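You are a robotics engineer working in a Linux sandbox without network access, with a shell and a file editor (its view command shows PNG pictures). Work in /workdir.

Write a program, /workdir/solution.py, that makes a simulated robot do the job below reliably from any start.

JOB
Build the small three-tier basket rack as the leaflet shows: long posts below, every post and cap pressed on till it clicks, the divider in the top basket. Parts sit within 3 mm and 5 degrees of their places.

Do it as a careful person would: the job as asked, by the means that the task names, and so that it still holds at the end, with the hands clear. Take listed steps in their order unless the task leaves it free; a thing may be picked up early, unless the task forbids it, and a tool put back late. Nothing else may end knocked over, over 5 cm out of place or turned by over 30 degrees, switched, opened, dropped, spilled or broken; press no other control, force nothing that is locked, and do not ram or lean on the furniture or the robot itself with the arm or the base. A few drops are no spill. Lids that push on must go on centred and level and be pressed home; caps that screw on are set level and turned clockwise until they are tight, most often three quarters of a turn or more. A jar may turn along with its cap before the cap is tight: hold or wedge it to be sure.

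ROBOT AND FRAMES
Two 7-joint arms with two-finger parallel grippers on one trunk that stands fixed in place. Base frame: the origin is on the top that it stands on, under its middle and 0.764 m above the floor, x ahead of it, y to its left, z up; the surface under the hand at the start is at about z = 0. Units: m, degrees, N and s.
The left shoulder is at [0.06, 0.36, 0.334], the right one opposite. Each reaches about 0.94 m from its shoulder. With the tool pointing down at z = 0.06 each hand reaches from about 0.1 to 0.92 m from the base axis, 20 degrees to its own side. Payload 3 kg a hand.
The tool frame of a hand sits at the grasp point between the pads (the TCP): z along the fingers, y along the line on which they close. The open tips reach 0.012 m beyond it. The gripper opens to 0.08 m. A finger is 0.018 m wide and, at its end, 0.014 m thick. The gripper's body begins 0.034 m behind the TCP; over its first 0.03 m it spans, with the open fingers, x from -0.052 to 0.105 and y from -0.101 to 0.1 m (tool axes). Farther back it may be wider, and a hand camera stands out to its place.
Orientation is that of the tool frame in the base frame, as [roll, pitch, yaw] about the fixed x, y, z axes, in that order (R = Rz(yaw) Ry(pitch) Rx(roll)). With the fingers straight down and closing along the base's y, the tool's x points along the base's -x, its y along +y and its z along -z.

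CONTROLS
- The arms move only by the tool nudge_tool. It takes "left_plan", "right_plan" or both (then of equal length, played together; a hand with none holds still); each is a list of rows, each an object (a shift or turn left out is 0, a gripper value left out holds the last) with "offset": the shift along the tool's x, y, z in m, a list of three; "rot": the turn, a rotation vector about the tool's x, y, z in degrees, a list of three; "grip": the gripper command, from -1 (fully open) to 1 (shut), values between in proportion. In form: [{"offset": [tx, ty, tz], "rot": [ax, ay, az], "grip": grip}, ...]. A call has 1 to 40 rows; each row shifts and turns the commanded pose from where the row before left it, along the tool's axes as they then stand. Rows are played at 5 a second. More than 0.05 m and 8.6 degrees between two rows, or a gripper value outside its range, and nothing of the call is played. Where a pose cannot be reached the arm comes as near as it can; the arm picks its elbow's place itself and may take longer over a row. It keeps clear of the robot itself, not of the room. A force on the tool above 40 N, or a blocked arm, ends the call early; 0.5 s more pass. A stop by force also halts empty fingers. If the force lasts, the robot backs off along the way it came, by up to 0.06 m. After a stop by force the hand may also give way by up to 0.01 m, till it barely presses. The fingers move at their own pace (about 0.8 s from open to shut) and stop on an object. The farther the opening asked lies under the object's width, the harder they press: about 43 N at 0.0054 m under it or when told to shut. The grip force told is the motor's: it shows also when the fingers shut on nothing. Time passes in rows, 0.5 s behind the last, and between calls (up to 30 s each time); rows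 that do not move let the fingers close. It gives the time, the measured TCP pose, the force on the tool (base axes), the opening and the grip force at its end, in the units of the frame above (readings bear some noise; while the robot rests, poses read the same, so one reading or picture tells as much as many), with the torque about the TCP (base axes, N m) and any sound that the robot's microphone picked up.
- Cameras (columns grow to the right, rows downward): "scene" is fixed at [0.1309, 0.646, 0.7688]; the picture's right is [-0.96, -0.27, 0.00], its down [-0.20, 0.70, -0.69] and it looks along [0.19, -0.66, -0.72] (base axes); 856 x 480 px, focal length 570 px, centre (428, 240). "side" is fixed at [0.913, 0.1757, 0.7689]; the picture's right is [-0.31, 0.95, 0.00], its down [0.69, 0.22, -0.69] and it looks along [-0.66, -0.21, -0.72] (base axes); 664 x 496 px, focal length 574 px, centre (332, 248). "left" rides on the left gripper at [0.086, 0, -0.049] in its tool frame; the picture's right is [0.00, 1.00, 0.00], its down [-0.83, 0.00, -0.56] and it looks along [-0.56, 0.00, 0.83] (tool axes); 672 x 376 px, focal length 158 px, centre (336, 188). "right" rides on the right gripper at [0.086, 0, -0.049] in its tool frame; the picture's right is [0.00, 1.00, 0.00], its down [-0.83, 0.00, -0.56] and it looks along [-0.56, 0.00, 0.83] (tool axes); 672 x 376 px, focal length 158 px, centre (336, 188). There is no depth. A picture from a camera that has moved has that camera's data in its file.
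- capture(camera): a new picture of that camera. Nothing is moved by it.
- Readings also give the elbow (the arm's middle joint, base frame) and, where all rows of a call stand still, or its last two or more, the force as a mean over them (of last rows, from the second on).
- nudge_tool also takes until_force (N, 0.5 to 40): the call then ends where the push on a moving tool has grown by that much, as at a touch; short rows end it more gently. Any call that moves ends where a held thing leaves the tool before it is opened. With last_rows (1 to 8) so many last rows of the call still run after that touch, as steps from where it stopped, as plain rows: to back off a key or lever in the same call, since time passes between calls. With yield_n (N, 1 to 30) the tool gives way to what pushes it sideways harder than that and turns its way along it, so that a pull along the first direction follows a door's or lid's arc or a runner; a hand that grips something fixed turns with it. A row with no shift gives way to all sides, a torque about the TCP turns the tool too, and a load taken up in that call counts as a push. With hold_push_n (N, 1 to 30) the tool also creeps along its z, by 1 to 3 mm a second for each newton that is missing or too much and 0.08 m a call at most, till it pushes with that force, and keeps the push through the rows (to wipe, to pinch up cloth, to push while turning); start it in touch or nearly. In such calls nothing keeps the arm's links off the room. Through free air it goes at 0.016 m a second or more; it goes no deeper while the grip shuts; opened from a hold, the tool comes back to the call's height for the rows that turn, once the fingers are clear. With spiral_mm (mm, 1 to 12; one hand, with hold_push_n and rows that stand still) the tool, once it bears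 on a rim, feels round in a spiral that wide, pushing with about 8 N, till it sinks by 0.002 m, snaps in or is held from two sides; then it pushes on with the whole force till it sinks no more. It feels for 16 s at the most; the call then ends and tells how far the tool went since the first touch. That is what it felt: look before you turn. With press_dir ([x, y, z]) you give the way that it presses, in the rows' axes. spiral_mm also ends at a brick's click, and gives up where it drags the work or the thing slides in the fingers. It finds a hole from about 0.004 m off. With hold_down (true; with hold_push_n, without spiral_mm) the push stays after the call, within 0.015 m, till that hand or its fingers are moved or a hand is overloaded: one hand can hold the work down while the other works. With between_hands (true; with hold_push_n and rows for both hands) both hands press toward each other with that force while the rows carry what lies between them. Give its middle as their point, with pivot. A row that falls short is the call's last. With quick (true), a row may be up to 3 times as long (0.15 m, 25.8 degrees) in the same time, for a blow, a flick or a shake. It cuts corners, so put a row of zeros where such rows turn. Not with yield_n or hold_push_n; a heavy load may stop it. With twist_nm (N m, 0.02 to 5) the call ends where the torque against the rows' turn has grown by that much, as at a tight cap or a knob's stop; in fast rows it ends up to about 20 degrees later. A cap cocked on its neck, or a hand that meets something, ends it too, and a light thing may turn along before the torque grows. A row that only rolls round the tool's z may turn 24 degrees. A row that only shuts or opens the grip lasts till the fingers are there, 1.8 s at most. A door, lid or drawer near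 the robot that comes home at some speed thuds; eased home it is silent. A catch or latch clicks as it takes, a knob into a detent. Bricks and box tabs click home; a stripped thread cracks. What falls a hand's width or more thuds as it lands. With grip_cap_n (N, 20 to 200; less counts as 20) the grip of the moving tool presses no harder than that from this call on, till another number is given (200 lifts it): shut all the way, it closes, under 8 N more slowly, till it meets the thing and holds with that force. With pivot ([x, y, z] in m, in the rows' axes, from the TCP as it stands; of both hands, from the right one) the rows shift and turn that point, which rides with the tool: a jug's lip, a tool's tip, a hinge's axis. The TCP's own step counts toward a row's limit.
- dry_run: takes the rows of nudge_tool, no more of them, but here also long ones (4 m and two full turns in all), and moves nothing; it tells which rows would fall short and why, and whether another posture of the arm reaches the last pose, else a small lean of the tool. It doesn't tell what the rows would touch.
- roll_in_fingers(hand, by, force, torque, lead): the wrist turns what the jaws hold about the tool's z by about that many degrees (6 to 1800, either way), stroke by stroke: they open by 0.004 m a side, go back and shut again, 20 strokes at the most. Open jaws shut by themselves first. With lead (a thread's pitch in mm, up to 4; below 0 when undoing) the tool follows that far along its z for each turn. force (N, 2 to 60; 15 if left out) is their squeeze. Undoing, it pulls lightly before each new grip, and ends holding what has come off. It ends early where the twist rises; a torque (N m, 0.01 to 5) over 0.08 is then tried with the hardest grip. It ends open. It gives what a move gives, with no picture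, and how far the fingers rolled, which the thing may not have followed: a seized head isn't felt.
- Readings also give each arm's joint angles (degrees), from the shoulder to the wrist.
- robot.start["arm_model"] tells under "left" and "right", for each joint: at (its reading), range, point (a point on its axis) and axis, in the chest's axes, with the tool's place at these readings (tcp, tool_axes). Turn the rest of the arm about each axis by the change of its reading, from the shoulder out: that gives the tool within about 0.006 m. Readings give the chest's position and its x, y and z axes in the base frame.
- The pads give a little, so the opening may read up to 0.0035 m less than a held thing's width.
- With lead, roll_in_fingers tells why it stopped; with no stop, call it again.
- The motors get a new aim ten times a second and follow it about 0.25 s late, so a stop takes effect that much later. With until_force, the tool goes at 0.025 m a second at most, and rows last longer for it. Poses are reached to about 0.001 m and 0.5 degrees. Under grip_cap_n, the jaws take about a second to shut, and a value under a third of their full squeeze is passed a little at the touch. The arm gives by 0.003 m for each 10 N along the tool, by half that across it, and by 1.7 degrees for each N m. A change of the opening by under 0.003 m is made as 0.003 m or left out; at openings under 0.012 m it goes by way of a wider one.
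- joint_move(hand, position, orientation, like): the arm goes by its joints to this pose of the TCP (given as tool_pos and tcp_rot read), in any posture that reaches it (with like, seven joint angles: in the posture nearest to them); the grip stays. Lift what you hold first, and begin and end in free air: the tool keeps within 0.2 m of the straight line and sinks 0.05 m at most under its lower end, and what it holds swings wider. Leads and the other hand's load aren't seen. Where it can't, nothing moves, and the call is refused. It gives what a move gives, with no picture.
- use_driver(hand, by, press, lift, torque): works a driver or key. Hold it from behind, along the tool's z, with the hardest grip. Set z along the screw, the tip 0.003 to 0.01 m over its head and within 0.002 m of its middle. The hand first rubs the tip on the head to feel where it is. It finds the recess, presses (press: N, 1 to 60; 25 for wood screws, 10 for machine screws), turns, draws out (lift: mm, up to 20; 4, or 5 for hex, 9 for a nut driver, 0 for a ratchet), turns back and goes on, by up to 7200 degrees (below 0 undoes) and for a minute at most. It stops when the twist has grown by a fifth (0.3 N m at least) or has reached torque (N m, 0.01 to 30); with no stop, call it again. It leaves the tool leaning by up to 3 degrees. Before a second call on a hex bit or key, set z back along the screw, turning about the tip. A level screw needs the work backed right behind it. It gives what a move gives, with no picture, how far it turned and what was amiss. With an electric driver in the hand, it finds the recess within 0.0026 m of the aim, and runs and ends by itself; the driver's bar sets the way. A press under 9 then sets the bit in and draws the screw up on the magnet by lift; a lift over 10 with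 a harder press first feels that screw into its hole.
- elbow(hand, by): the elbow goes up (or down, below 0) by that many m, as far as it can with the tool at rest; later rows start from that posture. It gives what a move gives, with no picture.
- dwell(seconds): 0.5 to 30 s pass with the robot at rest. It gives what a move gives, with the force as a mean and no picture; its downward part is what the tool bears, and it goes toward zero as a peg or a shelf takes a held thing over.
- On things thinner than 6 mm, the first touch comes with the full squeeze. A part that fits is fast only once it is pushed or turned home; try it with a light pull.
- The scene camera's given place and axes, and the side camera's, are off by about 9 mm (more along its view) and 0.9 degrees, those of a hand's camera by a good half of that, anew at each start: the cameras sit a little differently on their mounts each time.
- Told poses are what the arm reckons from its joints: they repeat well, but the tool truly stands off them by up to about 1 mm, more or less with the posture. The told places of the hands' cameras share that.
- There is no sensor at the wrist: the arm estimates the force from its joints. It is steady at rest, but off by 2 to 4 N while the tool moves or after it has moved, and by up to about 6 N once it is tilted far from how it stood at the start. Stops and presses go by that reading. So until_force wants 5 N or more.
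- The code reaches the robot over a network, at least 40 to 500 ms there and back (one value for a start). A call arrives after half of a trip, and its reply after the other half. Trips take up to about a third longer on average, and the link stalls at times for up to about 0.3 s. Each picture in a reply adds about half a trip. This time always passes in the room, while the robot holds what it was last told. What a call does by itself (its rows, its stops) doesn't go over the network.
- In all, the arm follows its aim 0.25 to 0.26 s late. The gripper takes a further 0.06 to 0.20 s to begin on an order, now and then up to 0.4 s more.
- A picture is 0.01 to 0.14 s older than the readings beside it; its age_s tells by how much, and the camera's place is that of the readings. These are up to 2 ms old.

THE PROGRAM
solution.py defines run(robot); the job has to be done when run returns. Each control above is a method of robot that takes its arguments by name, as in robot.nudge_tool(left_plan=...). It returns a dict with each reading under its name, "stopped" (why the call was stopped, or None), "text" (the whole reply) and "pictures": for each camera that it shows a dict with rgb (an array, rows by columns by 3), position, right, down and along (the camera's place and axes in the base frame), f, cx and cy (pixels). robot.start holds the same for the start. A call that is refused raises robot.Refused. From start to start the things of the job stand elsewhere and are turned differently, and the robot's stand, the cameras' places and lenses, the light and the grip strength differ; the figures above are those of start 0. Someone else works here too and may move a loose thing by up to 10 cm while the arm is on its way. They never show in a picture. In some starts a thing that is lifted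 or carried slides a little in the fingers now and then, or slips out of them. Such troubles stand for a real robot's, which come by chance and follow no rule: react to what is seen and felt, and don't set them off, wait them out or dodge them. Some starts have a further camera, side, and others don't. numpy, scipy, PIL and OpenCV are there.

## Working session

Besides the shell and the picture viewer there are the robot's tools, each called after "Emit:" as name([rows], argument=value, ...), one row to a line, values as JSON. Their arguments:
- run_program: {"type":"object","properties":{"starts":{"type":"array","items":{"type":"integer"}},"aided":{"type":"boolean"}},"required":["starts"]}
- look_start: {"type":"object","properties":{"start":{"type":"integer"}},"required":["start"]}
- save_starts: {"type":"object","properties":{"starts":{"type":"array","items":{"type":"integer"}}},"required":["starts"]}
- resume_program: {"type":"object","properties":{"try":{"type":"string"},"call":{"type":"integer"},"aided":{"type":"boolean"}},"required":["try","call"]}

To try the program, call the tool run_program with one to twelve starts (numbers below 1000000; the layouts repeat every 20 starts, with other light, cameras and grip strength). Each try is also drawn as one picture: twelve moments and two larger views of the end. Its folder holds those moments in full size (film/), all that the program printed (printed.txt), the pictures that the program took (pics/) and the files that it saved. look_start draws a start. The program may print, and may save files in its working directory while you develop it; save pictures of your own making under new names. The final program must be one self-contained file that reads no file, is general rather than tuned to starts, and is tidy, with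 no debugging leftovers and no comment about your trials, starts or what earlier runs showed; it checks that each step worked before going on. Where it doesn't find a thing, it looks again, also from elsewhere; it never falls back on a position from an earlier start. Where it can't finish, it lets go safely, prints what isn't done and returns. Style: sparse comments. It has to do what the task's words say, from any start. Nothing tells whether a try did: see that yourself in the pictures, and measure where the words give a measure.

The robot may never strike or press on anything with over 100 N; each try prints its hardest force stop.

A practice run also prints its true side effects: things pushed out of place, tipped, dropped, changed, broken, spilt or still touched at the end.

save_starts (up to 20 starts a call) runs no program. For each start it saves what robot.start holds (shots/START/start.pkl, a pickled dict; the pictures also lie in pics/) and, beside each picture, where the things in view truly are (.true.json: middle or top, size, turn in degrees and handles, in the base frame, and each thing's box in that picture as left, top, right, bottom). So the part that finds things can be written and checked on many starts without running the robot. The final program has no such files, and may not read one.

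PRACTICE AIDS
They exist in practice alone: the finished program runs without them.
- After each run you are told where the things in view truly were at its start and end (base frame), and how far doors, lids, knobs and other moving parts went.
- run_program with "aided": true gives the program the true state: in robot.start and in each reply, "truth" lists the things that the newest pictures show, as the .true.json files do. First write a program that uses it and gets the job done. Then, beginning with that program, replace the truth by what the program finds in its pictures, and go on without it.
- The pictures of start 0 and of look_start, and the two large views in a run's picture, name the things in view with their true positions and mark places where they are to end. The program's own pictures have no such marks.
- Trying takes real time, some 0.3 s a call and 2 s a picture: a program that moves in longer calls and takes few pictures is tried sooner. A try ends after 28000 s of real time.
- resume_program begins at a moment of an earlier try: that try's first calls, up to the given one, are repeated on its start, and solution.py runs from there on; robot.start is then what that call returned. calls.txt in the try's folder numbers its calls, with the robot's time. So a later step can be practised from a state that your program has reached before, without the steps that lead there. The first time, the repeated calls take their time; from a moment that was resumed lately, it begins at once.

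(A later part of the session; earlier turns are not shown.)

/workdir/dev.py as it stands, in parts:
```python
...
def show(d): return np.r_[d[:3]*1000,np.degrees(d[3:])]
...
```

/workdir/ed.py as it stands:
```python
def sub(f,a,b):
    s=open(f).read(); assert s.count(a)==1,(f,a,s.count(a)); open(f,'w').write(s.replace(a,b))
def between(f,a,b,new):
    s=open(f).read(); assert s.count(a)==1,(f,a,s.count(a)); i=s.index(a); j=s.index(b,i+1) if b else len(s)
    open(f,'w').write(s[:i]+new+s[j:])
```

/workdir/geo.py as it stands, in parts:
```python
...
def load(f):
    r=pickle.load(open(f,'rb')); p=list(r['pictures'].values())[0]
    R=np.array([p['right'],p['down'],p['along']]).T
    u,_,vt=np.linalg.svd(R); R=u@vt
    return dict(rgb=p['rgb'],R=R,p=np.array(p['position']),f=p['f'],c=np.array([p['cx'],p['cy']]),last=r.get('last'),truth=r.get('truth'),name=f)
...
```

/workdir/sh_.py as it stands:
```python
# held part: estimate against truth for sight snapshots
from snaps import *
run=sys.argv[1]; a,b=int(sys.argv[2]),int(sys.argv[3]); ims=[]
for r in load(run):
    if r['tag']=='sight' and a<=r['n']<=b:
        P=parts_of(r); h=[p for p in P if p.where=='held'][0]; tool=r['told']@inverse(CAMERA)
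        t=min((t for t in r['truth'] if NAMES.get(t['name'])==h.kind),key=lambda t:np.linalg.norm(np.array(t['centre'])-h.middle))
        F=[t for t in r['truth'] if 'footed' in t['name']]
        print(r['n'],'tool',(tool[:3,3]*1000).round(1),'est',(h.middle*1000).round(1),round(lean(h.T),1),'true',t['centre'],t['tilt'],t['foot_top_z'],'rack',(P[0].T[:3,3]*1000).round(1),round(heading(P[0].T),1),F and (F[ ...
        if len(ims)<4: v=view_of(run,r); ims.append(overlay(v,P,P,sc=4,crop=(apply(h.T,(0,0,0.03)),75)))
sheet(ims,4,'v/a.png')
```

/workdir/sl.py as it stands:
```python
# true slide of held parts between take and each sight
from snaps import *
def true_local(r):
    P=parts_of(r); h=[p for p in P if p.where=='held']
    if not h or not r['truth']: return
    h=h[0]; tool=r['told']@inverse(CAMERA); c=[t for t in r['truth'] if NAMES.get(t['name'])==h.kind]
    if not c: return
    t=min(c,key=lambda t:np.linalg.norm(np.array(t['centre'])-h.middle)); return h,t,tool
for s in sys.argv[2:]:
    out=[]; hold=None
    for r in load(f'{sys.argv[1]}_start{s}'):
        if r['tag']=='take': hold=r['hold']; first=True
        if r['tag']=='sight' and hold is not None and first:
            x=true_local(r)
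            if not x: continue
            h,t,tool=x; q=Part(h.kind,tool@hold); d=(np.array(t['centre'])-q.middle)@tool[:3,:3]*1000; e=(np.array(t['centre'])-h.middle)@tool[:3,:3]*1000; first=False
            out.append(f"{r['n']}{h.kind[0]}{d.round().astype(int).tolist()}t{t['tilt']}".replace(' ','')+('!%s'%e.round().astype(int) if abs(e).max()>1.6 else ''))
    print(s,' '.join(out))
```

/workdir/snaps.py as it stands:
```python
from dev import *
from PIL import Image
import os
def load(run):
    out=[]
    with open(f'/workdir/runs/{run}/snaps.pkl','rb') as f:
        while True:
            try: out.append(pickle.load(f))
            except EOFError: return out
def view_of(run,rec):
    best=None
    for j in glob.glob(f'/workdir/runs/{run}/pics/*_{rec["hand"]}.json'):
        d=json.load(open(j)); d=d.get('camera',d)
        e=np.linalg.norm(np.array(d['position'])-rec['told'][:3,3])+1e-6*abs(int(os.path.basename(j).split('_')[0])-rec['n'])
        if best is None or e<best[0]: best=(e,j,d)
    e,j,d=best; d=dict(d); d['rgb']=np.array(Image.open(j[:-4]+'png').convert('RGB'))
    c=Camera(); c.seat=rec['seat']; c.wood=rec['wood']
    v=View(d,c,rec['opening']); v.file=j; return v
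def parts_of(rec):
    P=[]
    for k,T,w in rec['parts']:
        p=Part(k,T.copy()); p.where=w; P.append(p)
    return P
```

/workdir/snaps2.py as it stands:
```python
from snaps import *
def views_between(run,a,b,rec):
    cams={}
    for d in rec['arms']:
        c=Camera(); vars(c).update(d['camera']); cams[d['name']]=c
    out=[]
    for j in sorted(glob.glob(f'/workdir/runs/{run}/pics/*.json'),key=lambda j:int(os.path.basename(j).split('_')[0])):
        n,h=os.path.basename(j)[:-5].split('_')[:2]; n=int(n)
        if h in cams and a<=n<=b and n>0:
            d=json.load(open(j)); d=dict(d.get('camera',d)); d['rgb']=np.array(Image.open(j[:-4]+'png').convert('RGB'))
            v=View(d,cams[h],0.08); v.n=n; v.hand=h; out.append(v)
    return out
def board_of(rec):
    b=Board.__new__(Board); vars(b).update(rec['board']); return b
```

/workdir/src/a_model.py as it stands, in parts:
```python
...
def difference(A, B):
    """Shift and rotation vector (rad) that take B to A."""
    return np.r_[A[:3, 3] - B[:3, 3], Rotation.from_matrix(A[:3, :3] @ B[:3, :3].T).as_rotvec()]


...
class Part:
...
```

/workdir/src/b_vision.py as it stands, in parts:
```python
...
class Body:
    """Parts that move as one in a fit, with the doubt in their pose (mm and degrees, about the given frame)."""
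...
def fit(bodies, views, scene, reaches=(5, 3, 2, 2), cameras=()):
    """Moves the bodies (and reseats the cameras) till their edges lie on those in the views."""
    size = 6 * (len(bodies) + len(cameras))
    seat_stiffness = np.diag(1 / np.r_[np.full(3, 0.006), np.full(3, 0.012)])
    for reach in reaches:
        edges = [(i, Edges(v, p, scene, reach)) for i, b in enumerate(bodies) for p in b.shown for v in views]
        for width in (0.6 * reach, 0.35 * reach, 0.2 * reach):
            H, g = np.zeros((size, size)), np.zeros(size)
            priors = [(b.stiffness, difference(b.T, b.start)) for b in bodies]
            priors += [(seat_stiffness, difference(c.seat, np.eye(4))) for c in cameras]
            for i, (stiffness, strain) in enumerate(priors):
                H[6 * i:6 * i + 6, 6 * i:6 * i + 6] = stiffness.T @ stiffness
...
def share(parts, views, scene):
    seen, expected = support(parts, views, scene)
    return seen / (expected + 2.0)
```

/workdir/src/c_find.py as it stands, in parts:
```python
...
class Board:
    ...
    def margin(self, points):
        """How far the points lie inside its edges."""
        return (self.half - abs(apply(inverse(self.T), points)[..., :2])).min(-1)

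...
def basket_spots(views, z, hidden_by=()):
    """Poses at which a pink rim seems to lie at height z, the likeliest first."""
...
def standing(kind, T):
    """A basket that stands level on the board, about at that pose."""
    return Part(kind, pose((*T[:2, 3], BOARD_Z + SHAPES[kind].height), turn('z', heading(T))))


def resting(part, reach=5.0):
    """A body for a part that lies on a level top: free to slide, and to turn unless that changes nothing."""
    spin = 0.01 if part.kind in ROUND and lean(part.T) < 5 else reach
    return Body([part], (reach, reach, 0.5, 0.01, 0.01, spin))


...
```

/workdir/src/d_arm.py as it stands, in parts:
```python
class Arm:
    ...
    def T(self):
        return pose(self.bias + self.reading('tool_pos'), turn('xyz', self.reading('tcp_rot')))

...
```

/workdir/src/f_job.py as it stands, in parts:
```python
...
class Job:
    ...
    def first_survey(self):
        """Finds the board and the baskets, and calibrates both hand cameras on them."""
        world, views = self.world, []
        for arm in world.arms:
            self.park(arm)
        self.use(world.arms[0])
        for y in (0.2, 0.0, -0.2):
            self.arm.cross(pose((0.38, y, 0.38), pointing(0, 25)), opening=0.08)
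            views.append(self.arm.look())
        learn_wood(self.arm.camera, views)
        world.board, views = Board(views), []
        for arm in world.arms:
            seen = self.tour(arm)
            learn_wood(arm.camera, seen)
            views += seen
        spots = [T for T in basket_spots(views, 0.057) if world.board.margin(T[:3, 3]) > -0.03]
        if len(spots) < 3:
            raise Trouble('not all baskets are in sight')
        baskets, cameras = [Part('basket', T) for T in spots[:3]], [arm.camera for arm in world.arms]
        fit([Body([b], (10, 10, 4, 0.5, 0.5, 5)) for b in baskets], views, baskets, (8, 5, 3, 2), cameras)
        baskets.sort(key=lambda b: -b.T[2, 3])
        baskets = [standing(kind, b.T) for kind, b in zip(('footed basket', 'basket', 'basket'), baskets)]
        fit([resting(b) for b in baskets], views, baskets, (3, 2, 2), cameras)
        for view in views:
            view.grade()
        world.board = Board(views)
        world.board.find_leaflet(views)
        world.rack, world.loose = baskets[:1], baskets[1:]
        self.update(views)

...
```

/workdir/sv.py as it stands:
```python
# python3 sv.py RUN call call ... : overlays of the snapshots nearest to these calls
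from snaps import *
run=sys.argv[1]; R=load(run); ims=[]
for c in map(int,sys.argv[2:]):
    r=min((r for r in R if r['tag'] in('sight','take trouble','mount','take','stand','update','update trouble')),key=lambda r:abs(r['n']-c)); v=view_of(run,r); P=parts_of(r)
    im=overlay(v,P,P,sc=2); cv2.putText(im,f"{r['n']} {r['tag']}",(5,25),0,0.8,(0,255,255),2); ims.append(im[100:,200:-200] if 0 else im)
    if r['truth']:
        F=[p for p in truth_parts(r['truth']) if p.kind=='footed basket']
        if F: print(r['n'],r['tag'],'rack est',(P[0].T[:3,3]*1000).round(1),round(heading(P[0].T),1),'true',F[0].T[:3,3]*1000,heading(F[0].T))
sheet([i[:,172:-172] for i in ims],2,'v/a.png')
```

View /workdir/v/a.png

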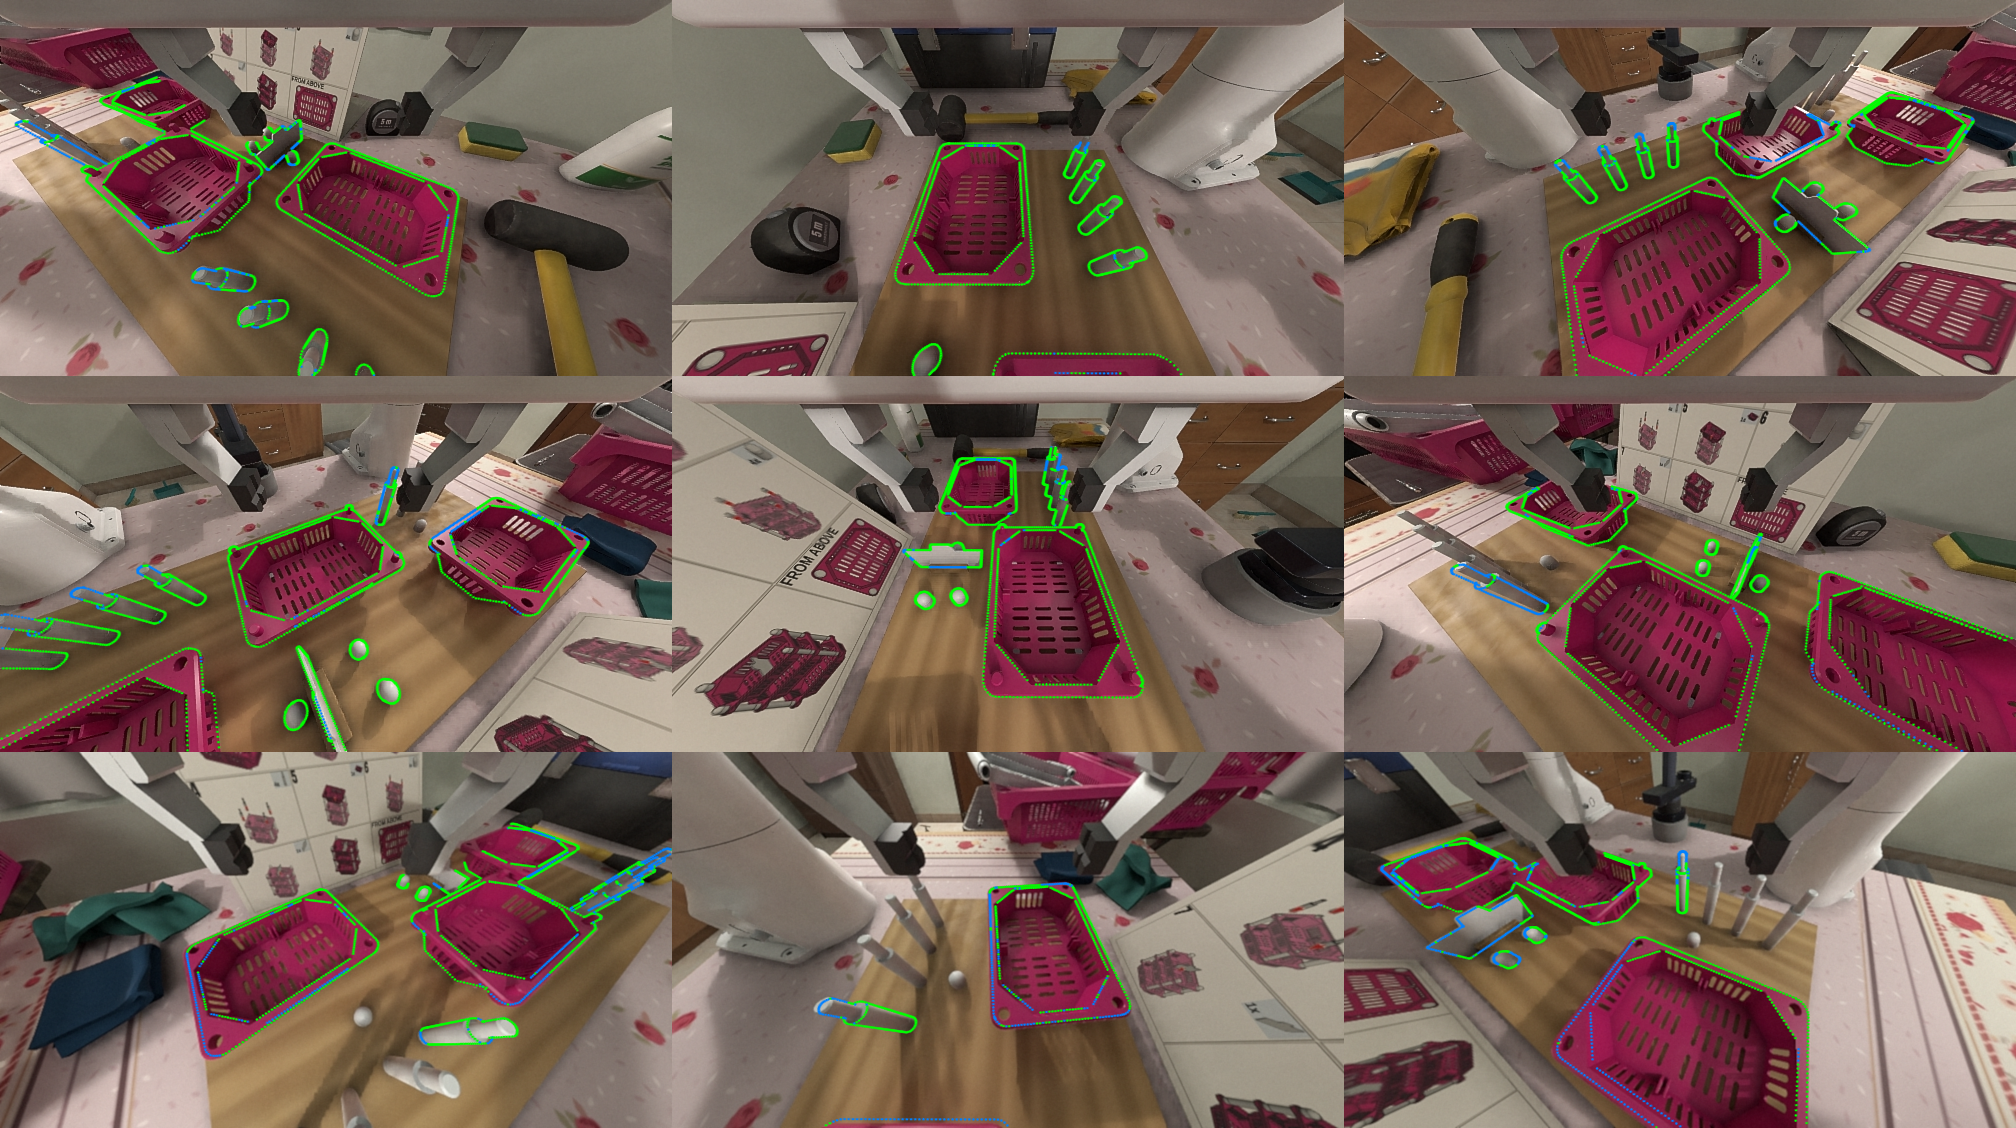

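```bash
cd /workdir; cat > x1.py <<'EOF'
from snaps2 import *
for s in range(12):
    run=f'016_start{s}'; R=load(run); r=[x for x in R if x['tag']=='first_survey'][0]
    V=views_between(run,11,r['n'],r); P=parts_of(r); B=[p for p in P if p.shape.pink]
    print(s,[show(difference(a['camera']['seat'],np.eye(4))).round(1) for a in r['arms']], ' '.join(f"{v.hand[0]}{share(B,[v],P):.2f}" for v in V))
EOF
python3 x1.py
```

```text
0 [array([-2.4,  2.9, -8.2,  0.7, -0.1, -0.1]), array([ 3.9, -2.9,  0.8,  0.5, -0.6, -0.2])] l0.79 l0.80 l0.79 l0.81 l0.83 l0.81 l0.86 l0.76 r0.87 r0.88 r0.86 r0.76
1 [array([-2.4, -2.4, -7.7, -0.2, -0.2, -0. ]), array([-1.8,  3.2,  4.1,  0.1, -0.2,  0.3])] l0.87 l0.82 l0.85 l0.78 l0.88 l0.85 l0.85 l0.83 r0.88 r0.87 r0.90 r0.75
2 [array([ 0.8,  1.5, -1.9, -0. ,  0.3,  0.1]), array([ 4.4, -5.1,  3.9, -0.7,  0.4,  0.1])] l0.75 l0.83 l0.80 l0.77 l0.79 l0.74 l0.84 l0.80 r0.87 r0.91 r0.86
3 [array([-5.4,  2.5, -1.7, -0.2,  0.2,  0.1]), array([ 0.3, -0.8,  2.9, -0. , -0.1, -0.4])] l0.86 l0.87 l0.86 l0.81 l0.89 l0.82 l0.88 l0.82 r0.89 r0.87 r0.88
4 [array([ 1.5, -1.1, -6. ,  0. , -0.2, -0. ]), array([ 4.8,  0.4, -5.1, -0.1, -0.3, -0.3])] l0.90 l0.89 l0.86 l0.81 l0.89 l0.84 l0.85 l0.86 r0.83 r0.83 r0.83
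5 [array([-2.8,  1.4,  4.4, -0.4,  0.2, -0.1]), array([-3.4,  0.1, 13.1,  0.4,  0.1,  0.1])] l0.89 l0.89 l0.81 l0.76 l0.90 l0.83 l0.79 l0.79 r0.61 r0.36 r0.54
6 [array([-3.2, -0.2,  5.7,  0.4,  0. , -0.2]), array([-4.5, -8.8,  1.8,  0. ,  0.6,  0.8])] l0.87 l0.90 l0.85 l0.77 l0.88 l0.83 l0.88 l0.84 r0.85 r0.88 r0.89 r0.81
7 [array([-3.4,  4.2, -6.7,  0.1,  0.2, -0.3]), array([-2.6,  1.4,  7.9, -0.1, -0.1,  0.5])] l0.89 l0.87 l0.87 l0.84 l0.90 l0.81 l0.88 l0.86 r0.86 r0.92 r0.89 r0.72
8 [array([-2.5, -3.9,  4.6,  0.6,  0.1, -0.5]), array([ 2.2,  0.3,  3.6, -0.8,  0.1, -0. ])] l0.81 l0.85 l0.77 l0.71 l0.83 l0.81 l0.86 l0.80 r0.83 r0.89 r0.87 r0.71
9 [array([-1.6, -0.4, 10. , -0.1, -0.1,  0.3]), array([-4.1,  0.6, 12.7, -0.5,  0.3,  0.4])] l0.78 l0.83 l0.85 l0.76 l0.89 l0.84 l0.87 l0.80 r0.89 r0.90 r0.83
10 [array([ 1.3, -1. , -1.2, -0.3,  0.1, -0.2]), array([ -1. ,   1.7, -11.3,   0.1,  -0.3,  -0.1])] l0.87 l0.92 l0.86 l0.82 l0.90 l0.87 l0.84 l0.82 r0.89 r0.87 r0.88 r0.87
11 [array([ 0.8, -1.5, 11.6,  0.4, -0.3, -0. ]), array([-0.9, -3.5,  4. ,  0.1,  0. , -0.1])] l0.82 l0.83 l0.76 l0.73 l0.82 l0.80 l0.86 l0.75 r0.85 r0.76 r0.82
```

```bash
cd /workdir; cat > x2.py <<'EOF'
from snaps2 import *
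for s in map(int,sys.argv[1:]):
  run=f'016_start{s}'; R=load(run); r=[x for x in R if x['tag']=='first_survey'][0]
  for reaches in ((8,5,3,2),(8,8,5,5,3,2),(12,12,8,8,5,5,3,2)):
    V=views_between(run,11,r['n'],r); cams=[V[0].camera,V[-1].camera]; t=time.time()
    for c in cams: c.seat=np.eye(4)
    b=board_of(r)
    spots=[T for T in basket_spots(V,0.057) if b.margin(T[:3,3])>-0.03]
    B=[Part('basket',T) for T in spots[:3]]
    fit([Body([x],(10,10,4,.5,.5,5)) for x in B],V,B,reaches,cams)
    zs=[round(x.T[2,3]*1000,1) for x in B]
    B.sort(key=lambda b:-b.T[2,3]); B=[standing(k,x.T) for k,x in zip(('footed basket','basket','basket'),B)]
    fit([resting(x) for x in B],V,B,(3,2,2),cams)
    print(s,reaches,round(time.time()-t,1),zs,[show(difference(c.seat,np.eye(4))).round(1) for c in cams], ' '.join(f"{v.hand[0]}{share(B,[v],B):.2f}" for v in V[6:]))
EOF
python3 x2.py 5 9 11 10
```

```text
5 (8, 5, 3, 2) 1.1 [np.float64(60.1), np.float64(54.5), np.float64(56.1)] [array([-2.9,  1.5,  4.4, -0.4,  0.2, -0.1]), array([-4. ,  4.8, 10.7,  1.5, -0.2,  0.2])] l0.82 l0.81 r0.55 r0.45 r0.63
5 (8, 8, 5, 5, 3, 2) 1.3 [np.float64(60.1), np.float64(54.5), np.float64(55.4)] [array([-2.9,  1.4,  4.3, -0.4,  0.2, -0.1]), array([-4.7, -0.4, 15.8,  0.1,  0.1,  0. ])] l0.82 l0.79 r0.77 r0.73 r0.85
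5 (12, 12, 8, 8, 5, 5, 3, 2) 1.7 [np.float64(60.0), np.float64(54.4), np.float64(55.3)] [array([-2.9,  1.4,  4.3, -0.4,  0.2, -0.1]), array([-4.7, -0.4, 15.8,  0.1,  0.1,  0. ])] l0.82 l0.79 r0.77 r0.73 r0.85
9 (8, 5, 3, 2) 1.1 [np.float64(54.0), np.float64(59.3), np.float64(54.2)] [array([-1.6, -1.1, 10.4, -0.1, -0.1,  0.3]), array([-3.9,  0.6, 12.5, -0.3,  0.2,  0.5])] l0.87 l0.81 r0.85 r0.68 r0.71
9 (8, 8, 5, 5, 3, 2) 1.3 [np.float64(54.0), np.float64(59.3), np.float64(54.2)] [array([-1.6, -1. , 10.4, -0.1, -0.1,  0.3]), array([-4.2,  0.4, 13.5, -0.4,  0.2,  0.5])] l0.87 l0.81 r0.90 r0.85 r0.87
9 (12, 12, 8, 8, 5, 5, 3, 2) 1.6 [np.float64(54.0), np.float64(59.3), np.float64(54.2)] [array([-1.6, -1.1, 10.4, -0.1, -0.1,  0.3]), array([-4.2,  0.4, 13.5, -0.4,  0.2,  0.5])] l0.87 l0.81 r0.90 r0.85 r0.87
11 (8, 5, 3, 2) 1.1 [np.float64(54.6), np.float64(55.2), np.float64(60.0)] [array([ 0.8, -2.2, 11.9,  0.3, -0.3,  0. ]), array([-0.9, -3.7,  4.7,  0.1, -0.1, -0.1])] l0.86 l0.78 r0.83 r0.79 r0.88
11 (8, 8, 5, 5, 3, 2) 1.3 [np.float64(54.7), np.float64(55.2), np.float64(60.0)] [array([ 0.8, -2.2, 11.9,  0.3, -0.3,  0. ]), array([-0.9, -3.7,  4.7,  0.1, -0.1, -0.1])] l0.86 l0.78 r0.83 r0.79 r0.88
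11 (12, 12, 8, 8, 5, 5, 3, 2) 1.7 [np.float64(54.7), np.float64(55.2), np.float64(60.0)] [array([ 0.8, -2.2, 11.9,  0.3, -0.3,  0. ]), array([-0.9, -3.7,  4.7,  0.1, -0.1, -0.1])] l0.86 l0.78 r0.83 r0.79 r0.88
10 (8, 5, 3, 2) 1.1 [np.float64(60.1), np.float64(55.1), np.float64(55.7)] [array([ 1.4, -1.3, -0.9, -0.3,  0.1, -0.2]), array([ -1.2,   1.5, -11.2,   0.1,  -0.3,  -0.1])] l0.85 l0.82 r0.90 r0.86 r0.87 r0.88
10 (8, 8, 5, 5, 3, 2) 1.4 [np.float64(60.2), np.float64(55.0), np.float64(55.7)] [array([ 1.4, -1.3, -0.9, -0.3,  0.1, -0.2]), array([ -1.2,   1.5, -11.2,   0.1,  -0.3,  -0.1])] l0.85 l0.82 r0.90 r0.87 r0.87 r0.88
10 (12, 12, 8, 8, 5, 5, 3, 2) 1.8 [np.float64(60.2), np.float64(55.0), np.float64(55.7)] [array([ 1.4, -1.3, -0.9, -0.3,  0.1, -0.2]), array([ -1.2,   1.5, -11.2,   0.1,  -0.3,  -0.1])] l0.85 l0.82 r0.90 r0.87 r0.87 r0.88
```

```bash
cd /workdir; python3 - <<'EOF'
from ed import *
sub('src/f_job.py',"views, baskets, (8, 5, 3, 2), cameras)","views, baskets, (12, 12, 8, 8, 5, 5, 3, 2), cameras)")
sub('src/b_vision.py',"np.r_[np.full(3, 0.006), np.full(3, 0.012)]","np.array([0.006, 0.006, 0.012, 0.012, 0.012, 0.012])")
EOF
python3 lg.py 016 9 2 4 | cut -c1-260; 
```

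```text
== 016_start9
upd missing [] 
#65 take cap L c2.3 stand 
#87 take long post R c2.0 s s ok 
#116 take long post R c2.0 s s ok 
#139 take long post R c2.5 s s ok 
#162 take long post R c3.2 s s ok 
#190 press_pair *snap *snap 
#218 press_pair *snap *snap 
#242 take basket R c2.5 s s s 
#269 TROUBLE in mount: the rack is no longer where it was upd missing [] s s 
#285 TROUBLE in mount: the rack is no longer where it was upd missing [] s s s s s s 
#331 TROUBLE in mount: the rack is no longer where it was upd missing [] s s s s s 
#367 TROUBLE in mount: the rack is no longer where it was
end ['  #370 t585 r2']
== 016_start2
upd missing [] 
#65 take long post R c1.6 s s ok 
#91 take long post R c2.0 s s ok 
#112 take long post R c2.5 s s ok 
#135 take long post R c3.3 s s ok 
#164 press_pair *snap *snap 
#190 press_pair *snap *snap 
#217 take basket R c2.6 s s s ok [-0.  -0.  -0.   0.  -0.1 -0. ] share 0.83 
#248 take cap R c0.9 stand *thud [#260 stopped in row 9 (right hand): the held thing left the tool; the commanded pose is now the] 
#260 TROUBLE in stand: right arm: stopped in row 9 (right hand): the held thing left the tool; the commanded pose is now the measured one upd missing [] 
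#269 take cap R c1.9 stand 
#286 take cap L c2.1 stand 
#305 take cap R c2.6 stand 
#325 take short post L c2.5 s s *snap ok 
#360 take short post L c2.5 s s *snap ok 
#393 take short post L c2.6 s[2.3, -0.0, -1.3, 0.0, 2.5, 0.0] s *snap ok 
#418 take short post L c3.5 s s s *snap ok 
#466 take basket R c4.6 [#477 stopped in row 3 (right hand): the held thing left the tool; the commanded pose is now the] 
#481 TROUBLE in sight: the basket is not in the fingers 
#481 TROUBLE in mount: the basket is not in the fingers upd missing [] 
#491 take basket R c3.6 s s s s s s s 
#546 TROUBLE in mount: the rack is no longer where it was 
#563 TROUBLE in update: the rack is not to be found upd missing [] [#580 stopped in row 6 (right hand): the held thing left the tool; the commanded pose is now the] 
#580 TROUBLE in mount: right arm: stopped in row 6 (right hand): the held thing left the tool; the commanded pose is now the measured one
end ['  #582 t868 r3']
== 016_start4
upd missing [] 
#66 take cap R c1.4 stand 
#83 take long post R c1.6 s s s ok 
#119 take long post R c2.0 s s ok 
#143 take long post R c2.5 s s ok 
#169 take long post R c3.2 s s ok 
#197 press_pair *snap *snap 
#228 press_pair *snap *snap 
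#258 take basket R c2.8 s s s ok [ 0.1 -0.  -0.1  0.  -0.1  0. ] share 0.84 
#290 take cap L c1.3 stand 
#312 take cap L c2.8 stand 
#329 take cap L c3.2 stand 
#346 take short post L c2.1 s s *snap ok 
#382 take short post L c2.5 s s *snap ok 
#415 take short post L c2.7 s s *snap ok 
#443 take short post L c3.5 s s *snap ok 
#478 take basket L c3.0 s s s ok [ 0.4  0.   0.2  0.   0.1 -0.1] share 0.86 
#506 take cap L c3.4 s s *snap ok 
#536 take cap R c4.0 s s *snap ok 
#568 take cap L c4.9 s s s s *snap ok 
#619 take cap L c4.3 s s *snap ok 
#652 take divider L c2.7 s[1.6, 0.2, -1.1, 0.1, 1.7, -0.1] s s ok [-0.7  0.4 -0.4  0.4  1.  -0.4] share 0.69
end ['  #687 t1020 l']
```

```bash
cd /workdir; python3 sv.py 016_start9 258 262 266 281; cp v/a.png v/b.png; python3 sv.py 016_start4 490 495 499 504
```

```text
257 sight rack est [306.7  21.8  60.1] 90.7 true [310.  21.  60.] -89.00000000000001
259 sight rack est [303.7  22.5  60.1] 90.8 true [310.  21.  60.] -89.00000000000001
270 sight rack est [303.7  22.5  60. ] 90.8 true [310.  21.  60.] -89.00000000000001
280 update rack est [307.5  20.   60. ] 92.9 true [310.  21.  60.] -89.00000000000001
493 sight rack est [307.8  21.   59.9] 88.2 true [307.  21.  60.] -91.0
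495 sight rack est [307.5  21.3  60.1] 88.8 true [307.  21.  60.] -91.0
502 sight rack est [307.5  21.5  60.1] 88.8 true [307.  21.  60.] -91.0
502 sight rack est [307.5  21.5  60.1] 88.8 true [307.  21.  60.] -91.0
```

View /workdir/v/a.png

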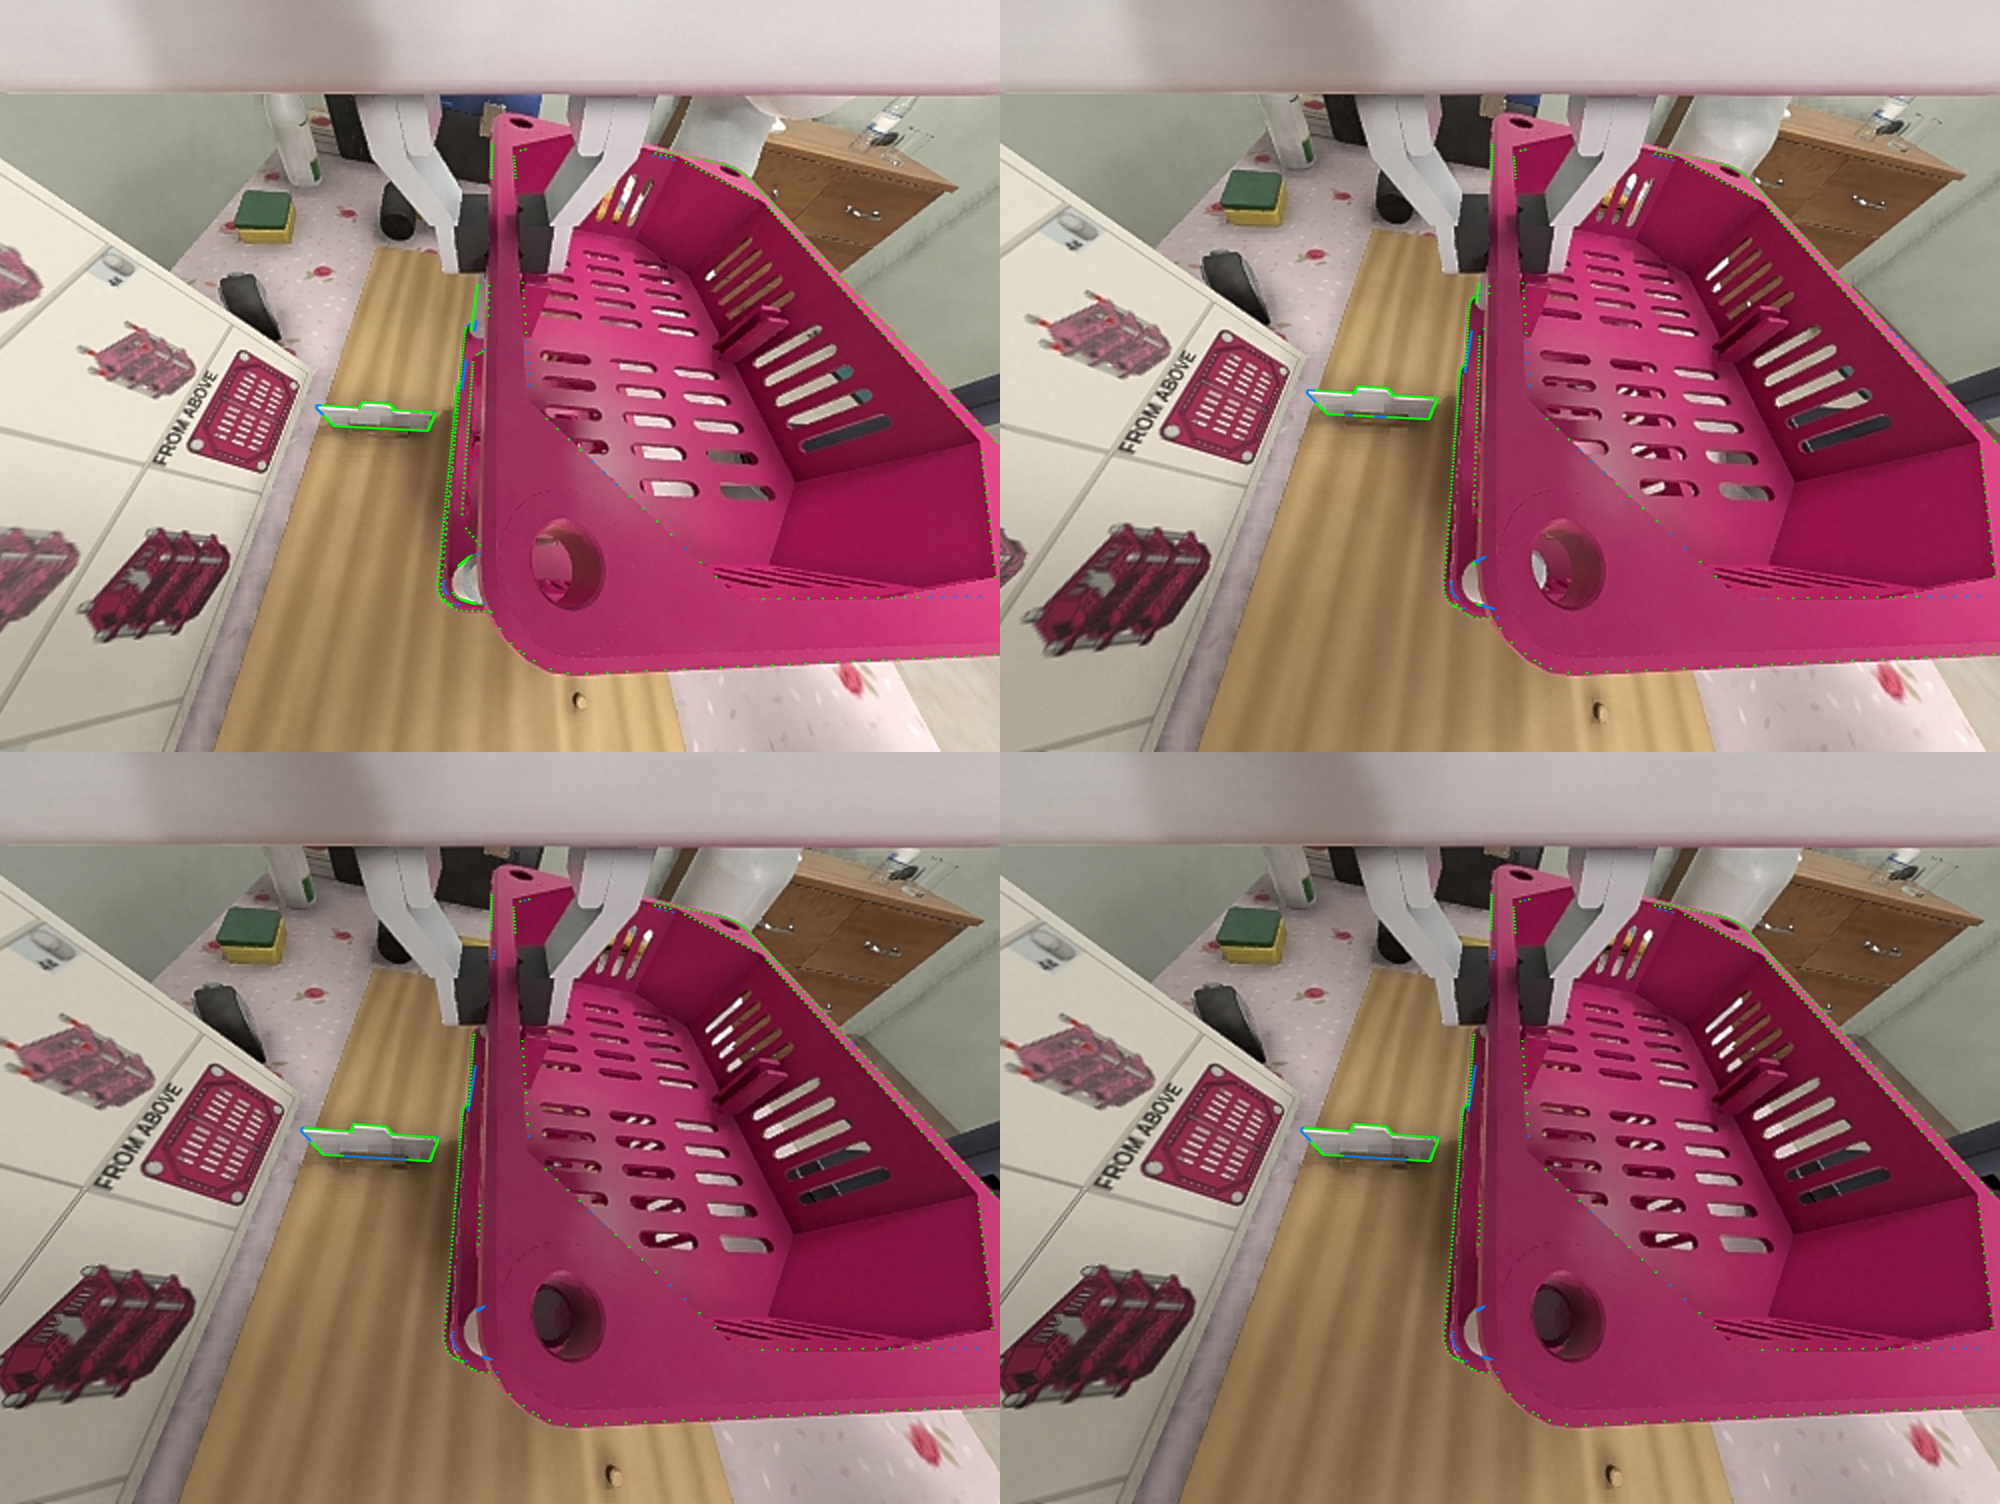

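```bash
cd /workdir; python3 lg.py 016 0 1 | cut -c1-260; python3 sl.py 016 0 1 2 4 8 10 11
```

```text
== 016_start0
upd missing [] 
#63 take long post R c1.6 s s ok 
#89 take long post R c2.0 s s ok 
#109 take long post R c2.5 s s ok 
#135 take long post R c3.2 s s ok 
#163 press_pair *snap *snap 
#190 press_pair *snap *snap 
#217 take basket R c2.5 [#228 stopped in row 3 (right hand): the held thing left the tool; the commanded pose is now the] 
#232 TROUBLE in sight: the basket is not in the fingers 
#232 TROUBLE in mount: the basket is not in the fingers upd missing [] 
#241 take basket R c2.8 s s s ok [ 0.1 -0.  -0.   0.   0.1 -0.1] share 0.84 
#265 take cap L c0.5 stand 
#285 take cap L c1.5 stand 
#302 take cap R c2.8 stand 
#321 take short post L c2.6 s s *snap ok 
#358 take short post L c2.5 s s 
#388 TROUBLE in mount: the left hand met something upd missing [] s 
#412 TROUBLE in mount: the left hand met something upd missing [] s 
#430 TROUBLE in mount: the left hand met something upd missing [] s 
#449 TROUBLE in mount: the left hand met something
end ['  #453 t613 le']
== 016_start1
upd missing ['cap'] 
#66 take long post R c1.6 s s ok 
#92 take long post R c2.2 s s ok 
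#114 take long post R c2.7 s s ok 
#143 take long post R c4.0 s s s s s s s s s 
#229 TROUBLE in mount: the long post does not go on upd missing ['cap'] s s s s s s s s s s s s s 
#318 TROUBLE in mount: the long post does not go on upd missing ['cap'] d d d d d d d d d d 
#327 TROUBLE in mount: no free way for the right arm upd missing ['cap'] d d d d d d d d d d 
#351 TROUBLE in mount: no free way for the right arm
end ['  #364 t442 r3']
0 75l[0,0,0]t0 101l[0,0,0]t0 121l[0,0,1]t0 149l[1,0,1]t0 255b[1,1,2]t1 336s[-1,1,1]t1 371s[-1,0,2]t0![-1  0  3]
1 78l[0,0,0]t1 106l[0,-1,1]t0 130l[1,0,2]t0![0 0 2] 156l[-1,0,2]t1
2 79l[0,1,0]t0 103l[-1,1,0]t1 125l[0,0,0]t0 149l[2,1,-1]t0![ 1  1 -2] 232b[-1,0,0]t0 342s[0,-1,0]t1 372s[1,0,0]t0 405s[1,1,1]t0 433s[0,0,0]t0 504b[-1,1,0]t1
4 97l[0,0,1]t1 131l[1,0,0]t1 155l[-1,-1,0]t1![ 0  0 -2] 183l[1,0,1]t0 274b[0,-1,1]t1 361s[0,0,0]t0 394s[0,-1,0]t0 427s[2,0,-1]t0![ 2  0 -2] 456s[-1,0,0]t0 493b[-1,-1,0]t0 518c[-1,-1,0]t1 552c[1,0,-1]t1 584c[1,-1,1]t0 631c[0,-1,0]t0 665d[-1,0,0]t0
8 127l[0,0,1]t0 147l[1,0,1]t1 167l[-1,0,0]t1 188l[2,-1,1]t1 274b[1,-1,1]t0 394s[0,1,1]t0 426s[-1,1,0]t1 451s[0,0,0]t0 484s[-2,0,-1]t0 517b[-1,-1,0]t0 541c[0,0,0]t0 594c[1,0,-1]t0 635c[0,-1,0]t0 665c[-1,1,0]t0 752d[-1,-1,3]t1![-1 -1  3]
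10 103l[0,0,1]t0 123l[-1,0,1]t0 149l[2,0,1]t1![2 0 1] 178l[0,0,1]t0 260b[0,-1,1]t0 309s[-1,-1,0]t1 336s[0,1,0]t0 381s[2,-1,0]t0![ 2 -1 -1] 414s[-1,-1,2]t0 452b[-1,-1,1]t0 494c[0,0,-1]t0 529c[0,1,-1]t0 564c[1,0,1]t0 604c[0,-1,0]t0 639d[0,-1,1]t0
11 117l[-1,-1,1]t1 145l[-1,0,1]t1 171l[0,0,1]t1 198l[1,0,0]t1 282b[0,2,1]t0 354s[0,1,1]t0 389s[-1,0,1]t1 423s[1,-1,0]t0 457s[-1,0,1]t0 490b[-1,1,0]t0 536c[1,1,0]t0 571c[0,1,0]t0 603c[2,1,0]t0 652c[-1,0,0]t0 739d[0,-1,3]t0![-1 -1  3]
```

```bash
cd /workdir; python3 sh_.py 016_start0 365 380; cp v/a.png v/b.png; python3 sh_.py 016_start1 150 185; python3 - <<'EOF'
import cv2,numpy as np
a=cv2.imread('v/a.png');b=cv2.imread('v/b.png'); print(a.shape,b.shape)
cv2.imwrite('v/a.png',np.vstack([a,b])[:, :1800])
EOF
```

```text
371 tool [362.2 110.  231.3] est [362.7 111.1 218.6] 1.2 true [0.362, 0.11, 0.216] 0 [0.175, 0.257] rack [309.9  21.7  58.7] 90.7 ([0.31, 0.02, 0.041], -89.0, 0)
156 tool [ 249.5 -139.8  160. ] est [ 249.  -140.9  137.4] 0.2 true [0.25, -0.14, 0.136] 1 [0.084, 0.187] rack [305.9 -54.4  59.6] 89.4 ([0.306, -0.055, 0.041], -91.0, 0)
167 tool [ 249.7 -139.8  165.7] est [ 249.  -140.8  143. ] 0.5 true [0.25, -0.14, 0.141] 0 [0.09, 0.192] rack [306.1 -54.1  59.4] 89.3 ([0.307, -0.055, 0.041], -91.0, 0)
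176 tool [ 251.2 -138.9  165.2] est [ 250.4 -140.2  142.8] 0.2 true [0.251, -0.139, 0.141] 1 [0.09, 0.192] rack [306.3 -53.9  59.6] 89.3 ([0.307, -0.055, 0.041], -91.0, 0)
(600, 2400, 3) (600, 2400, 3)
```

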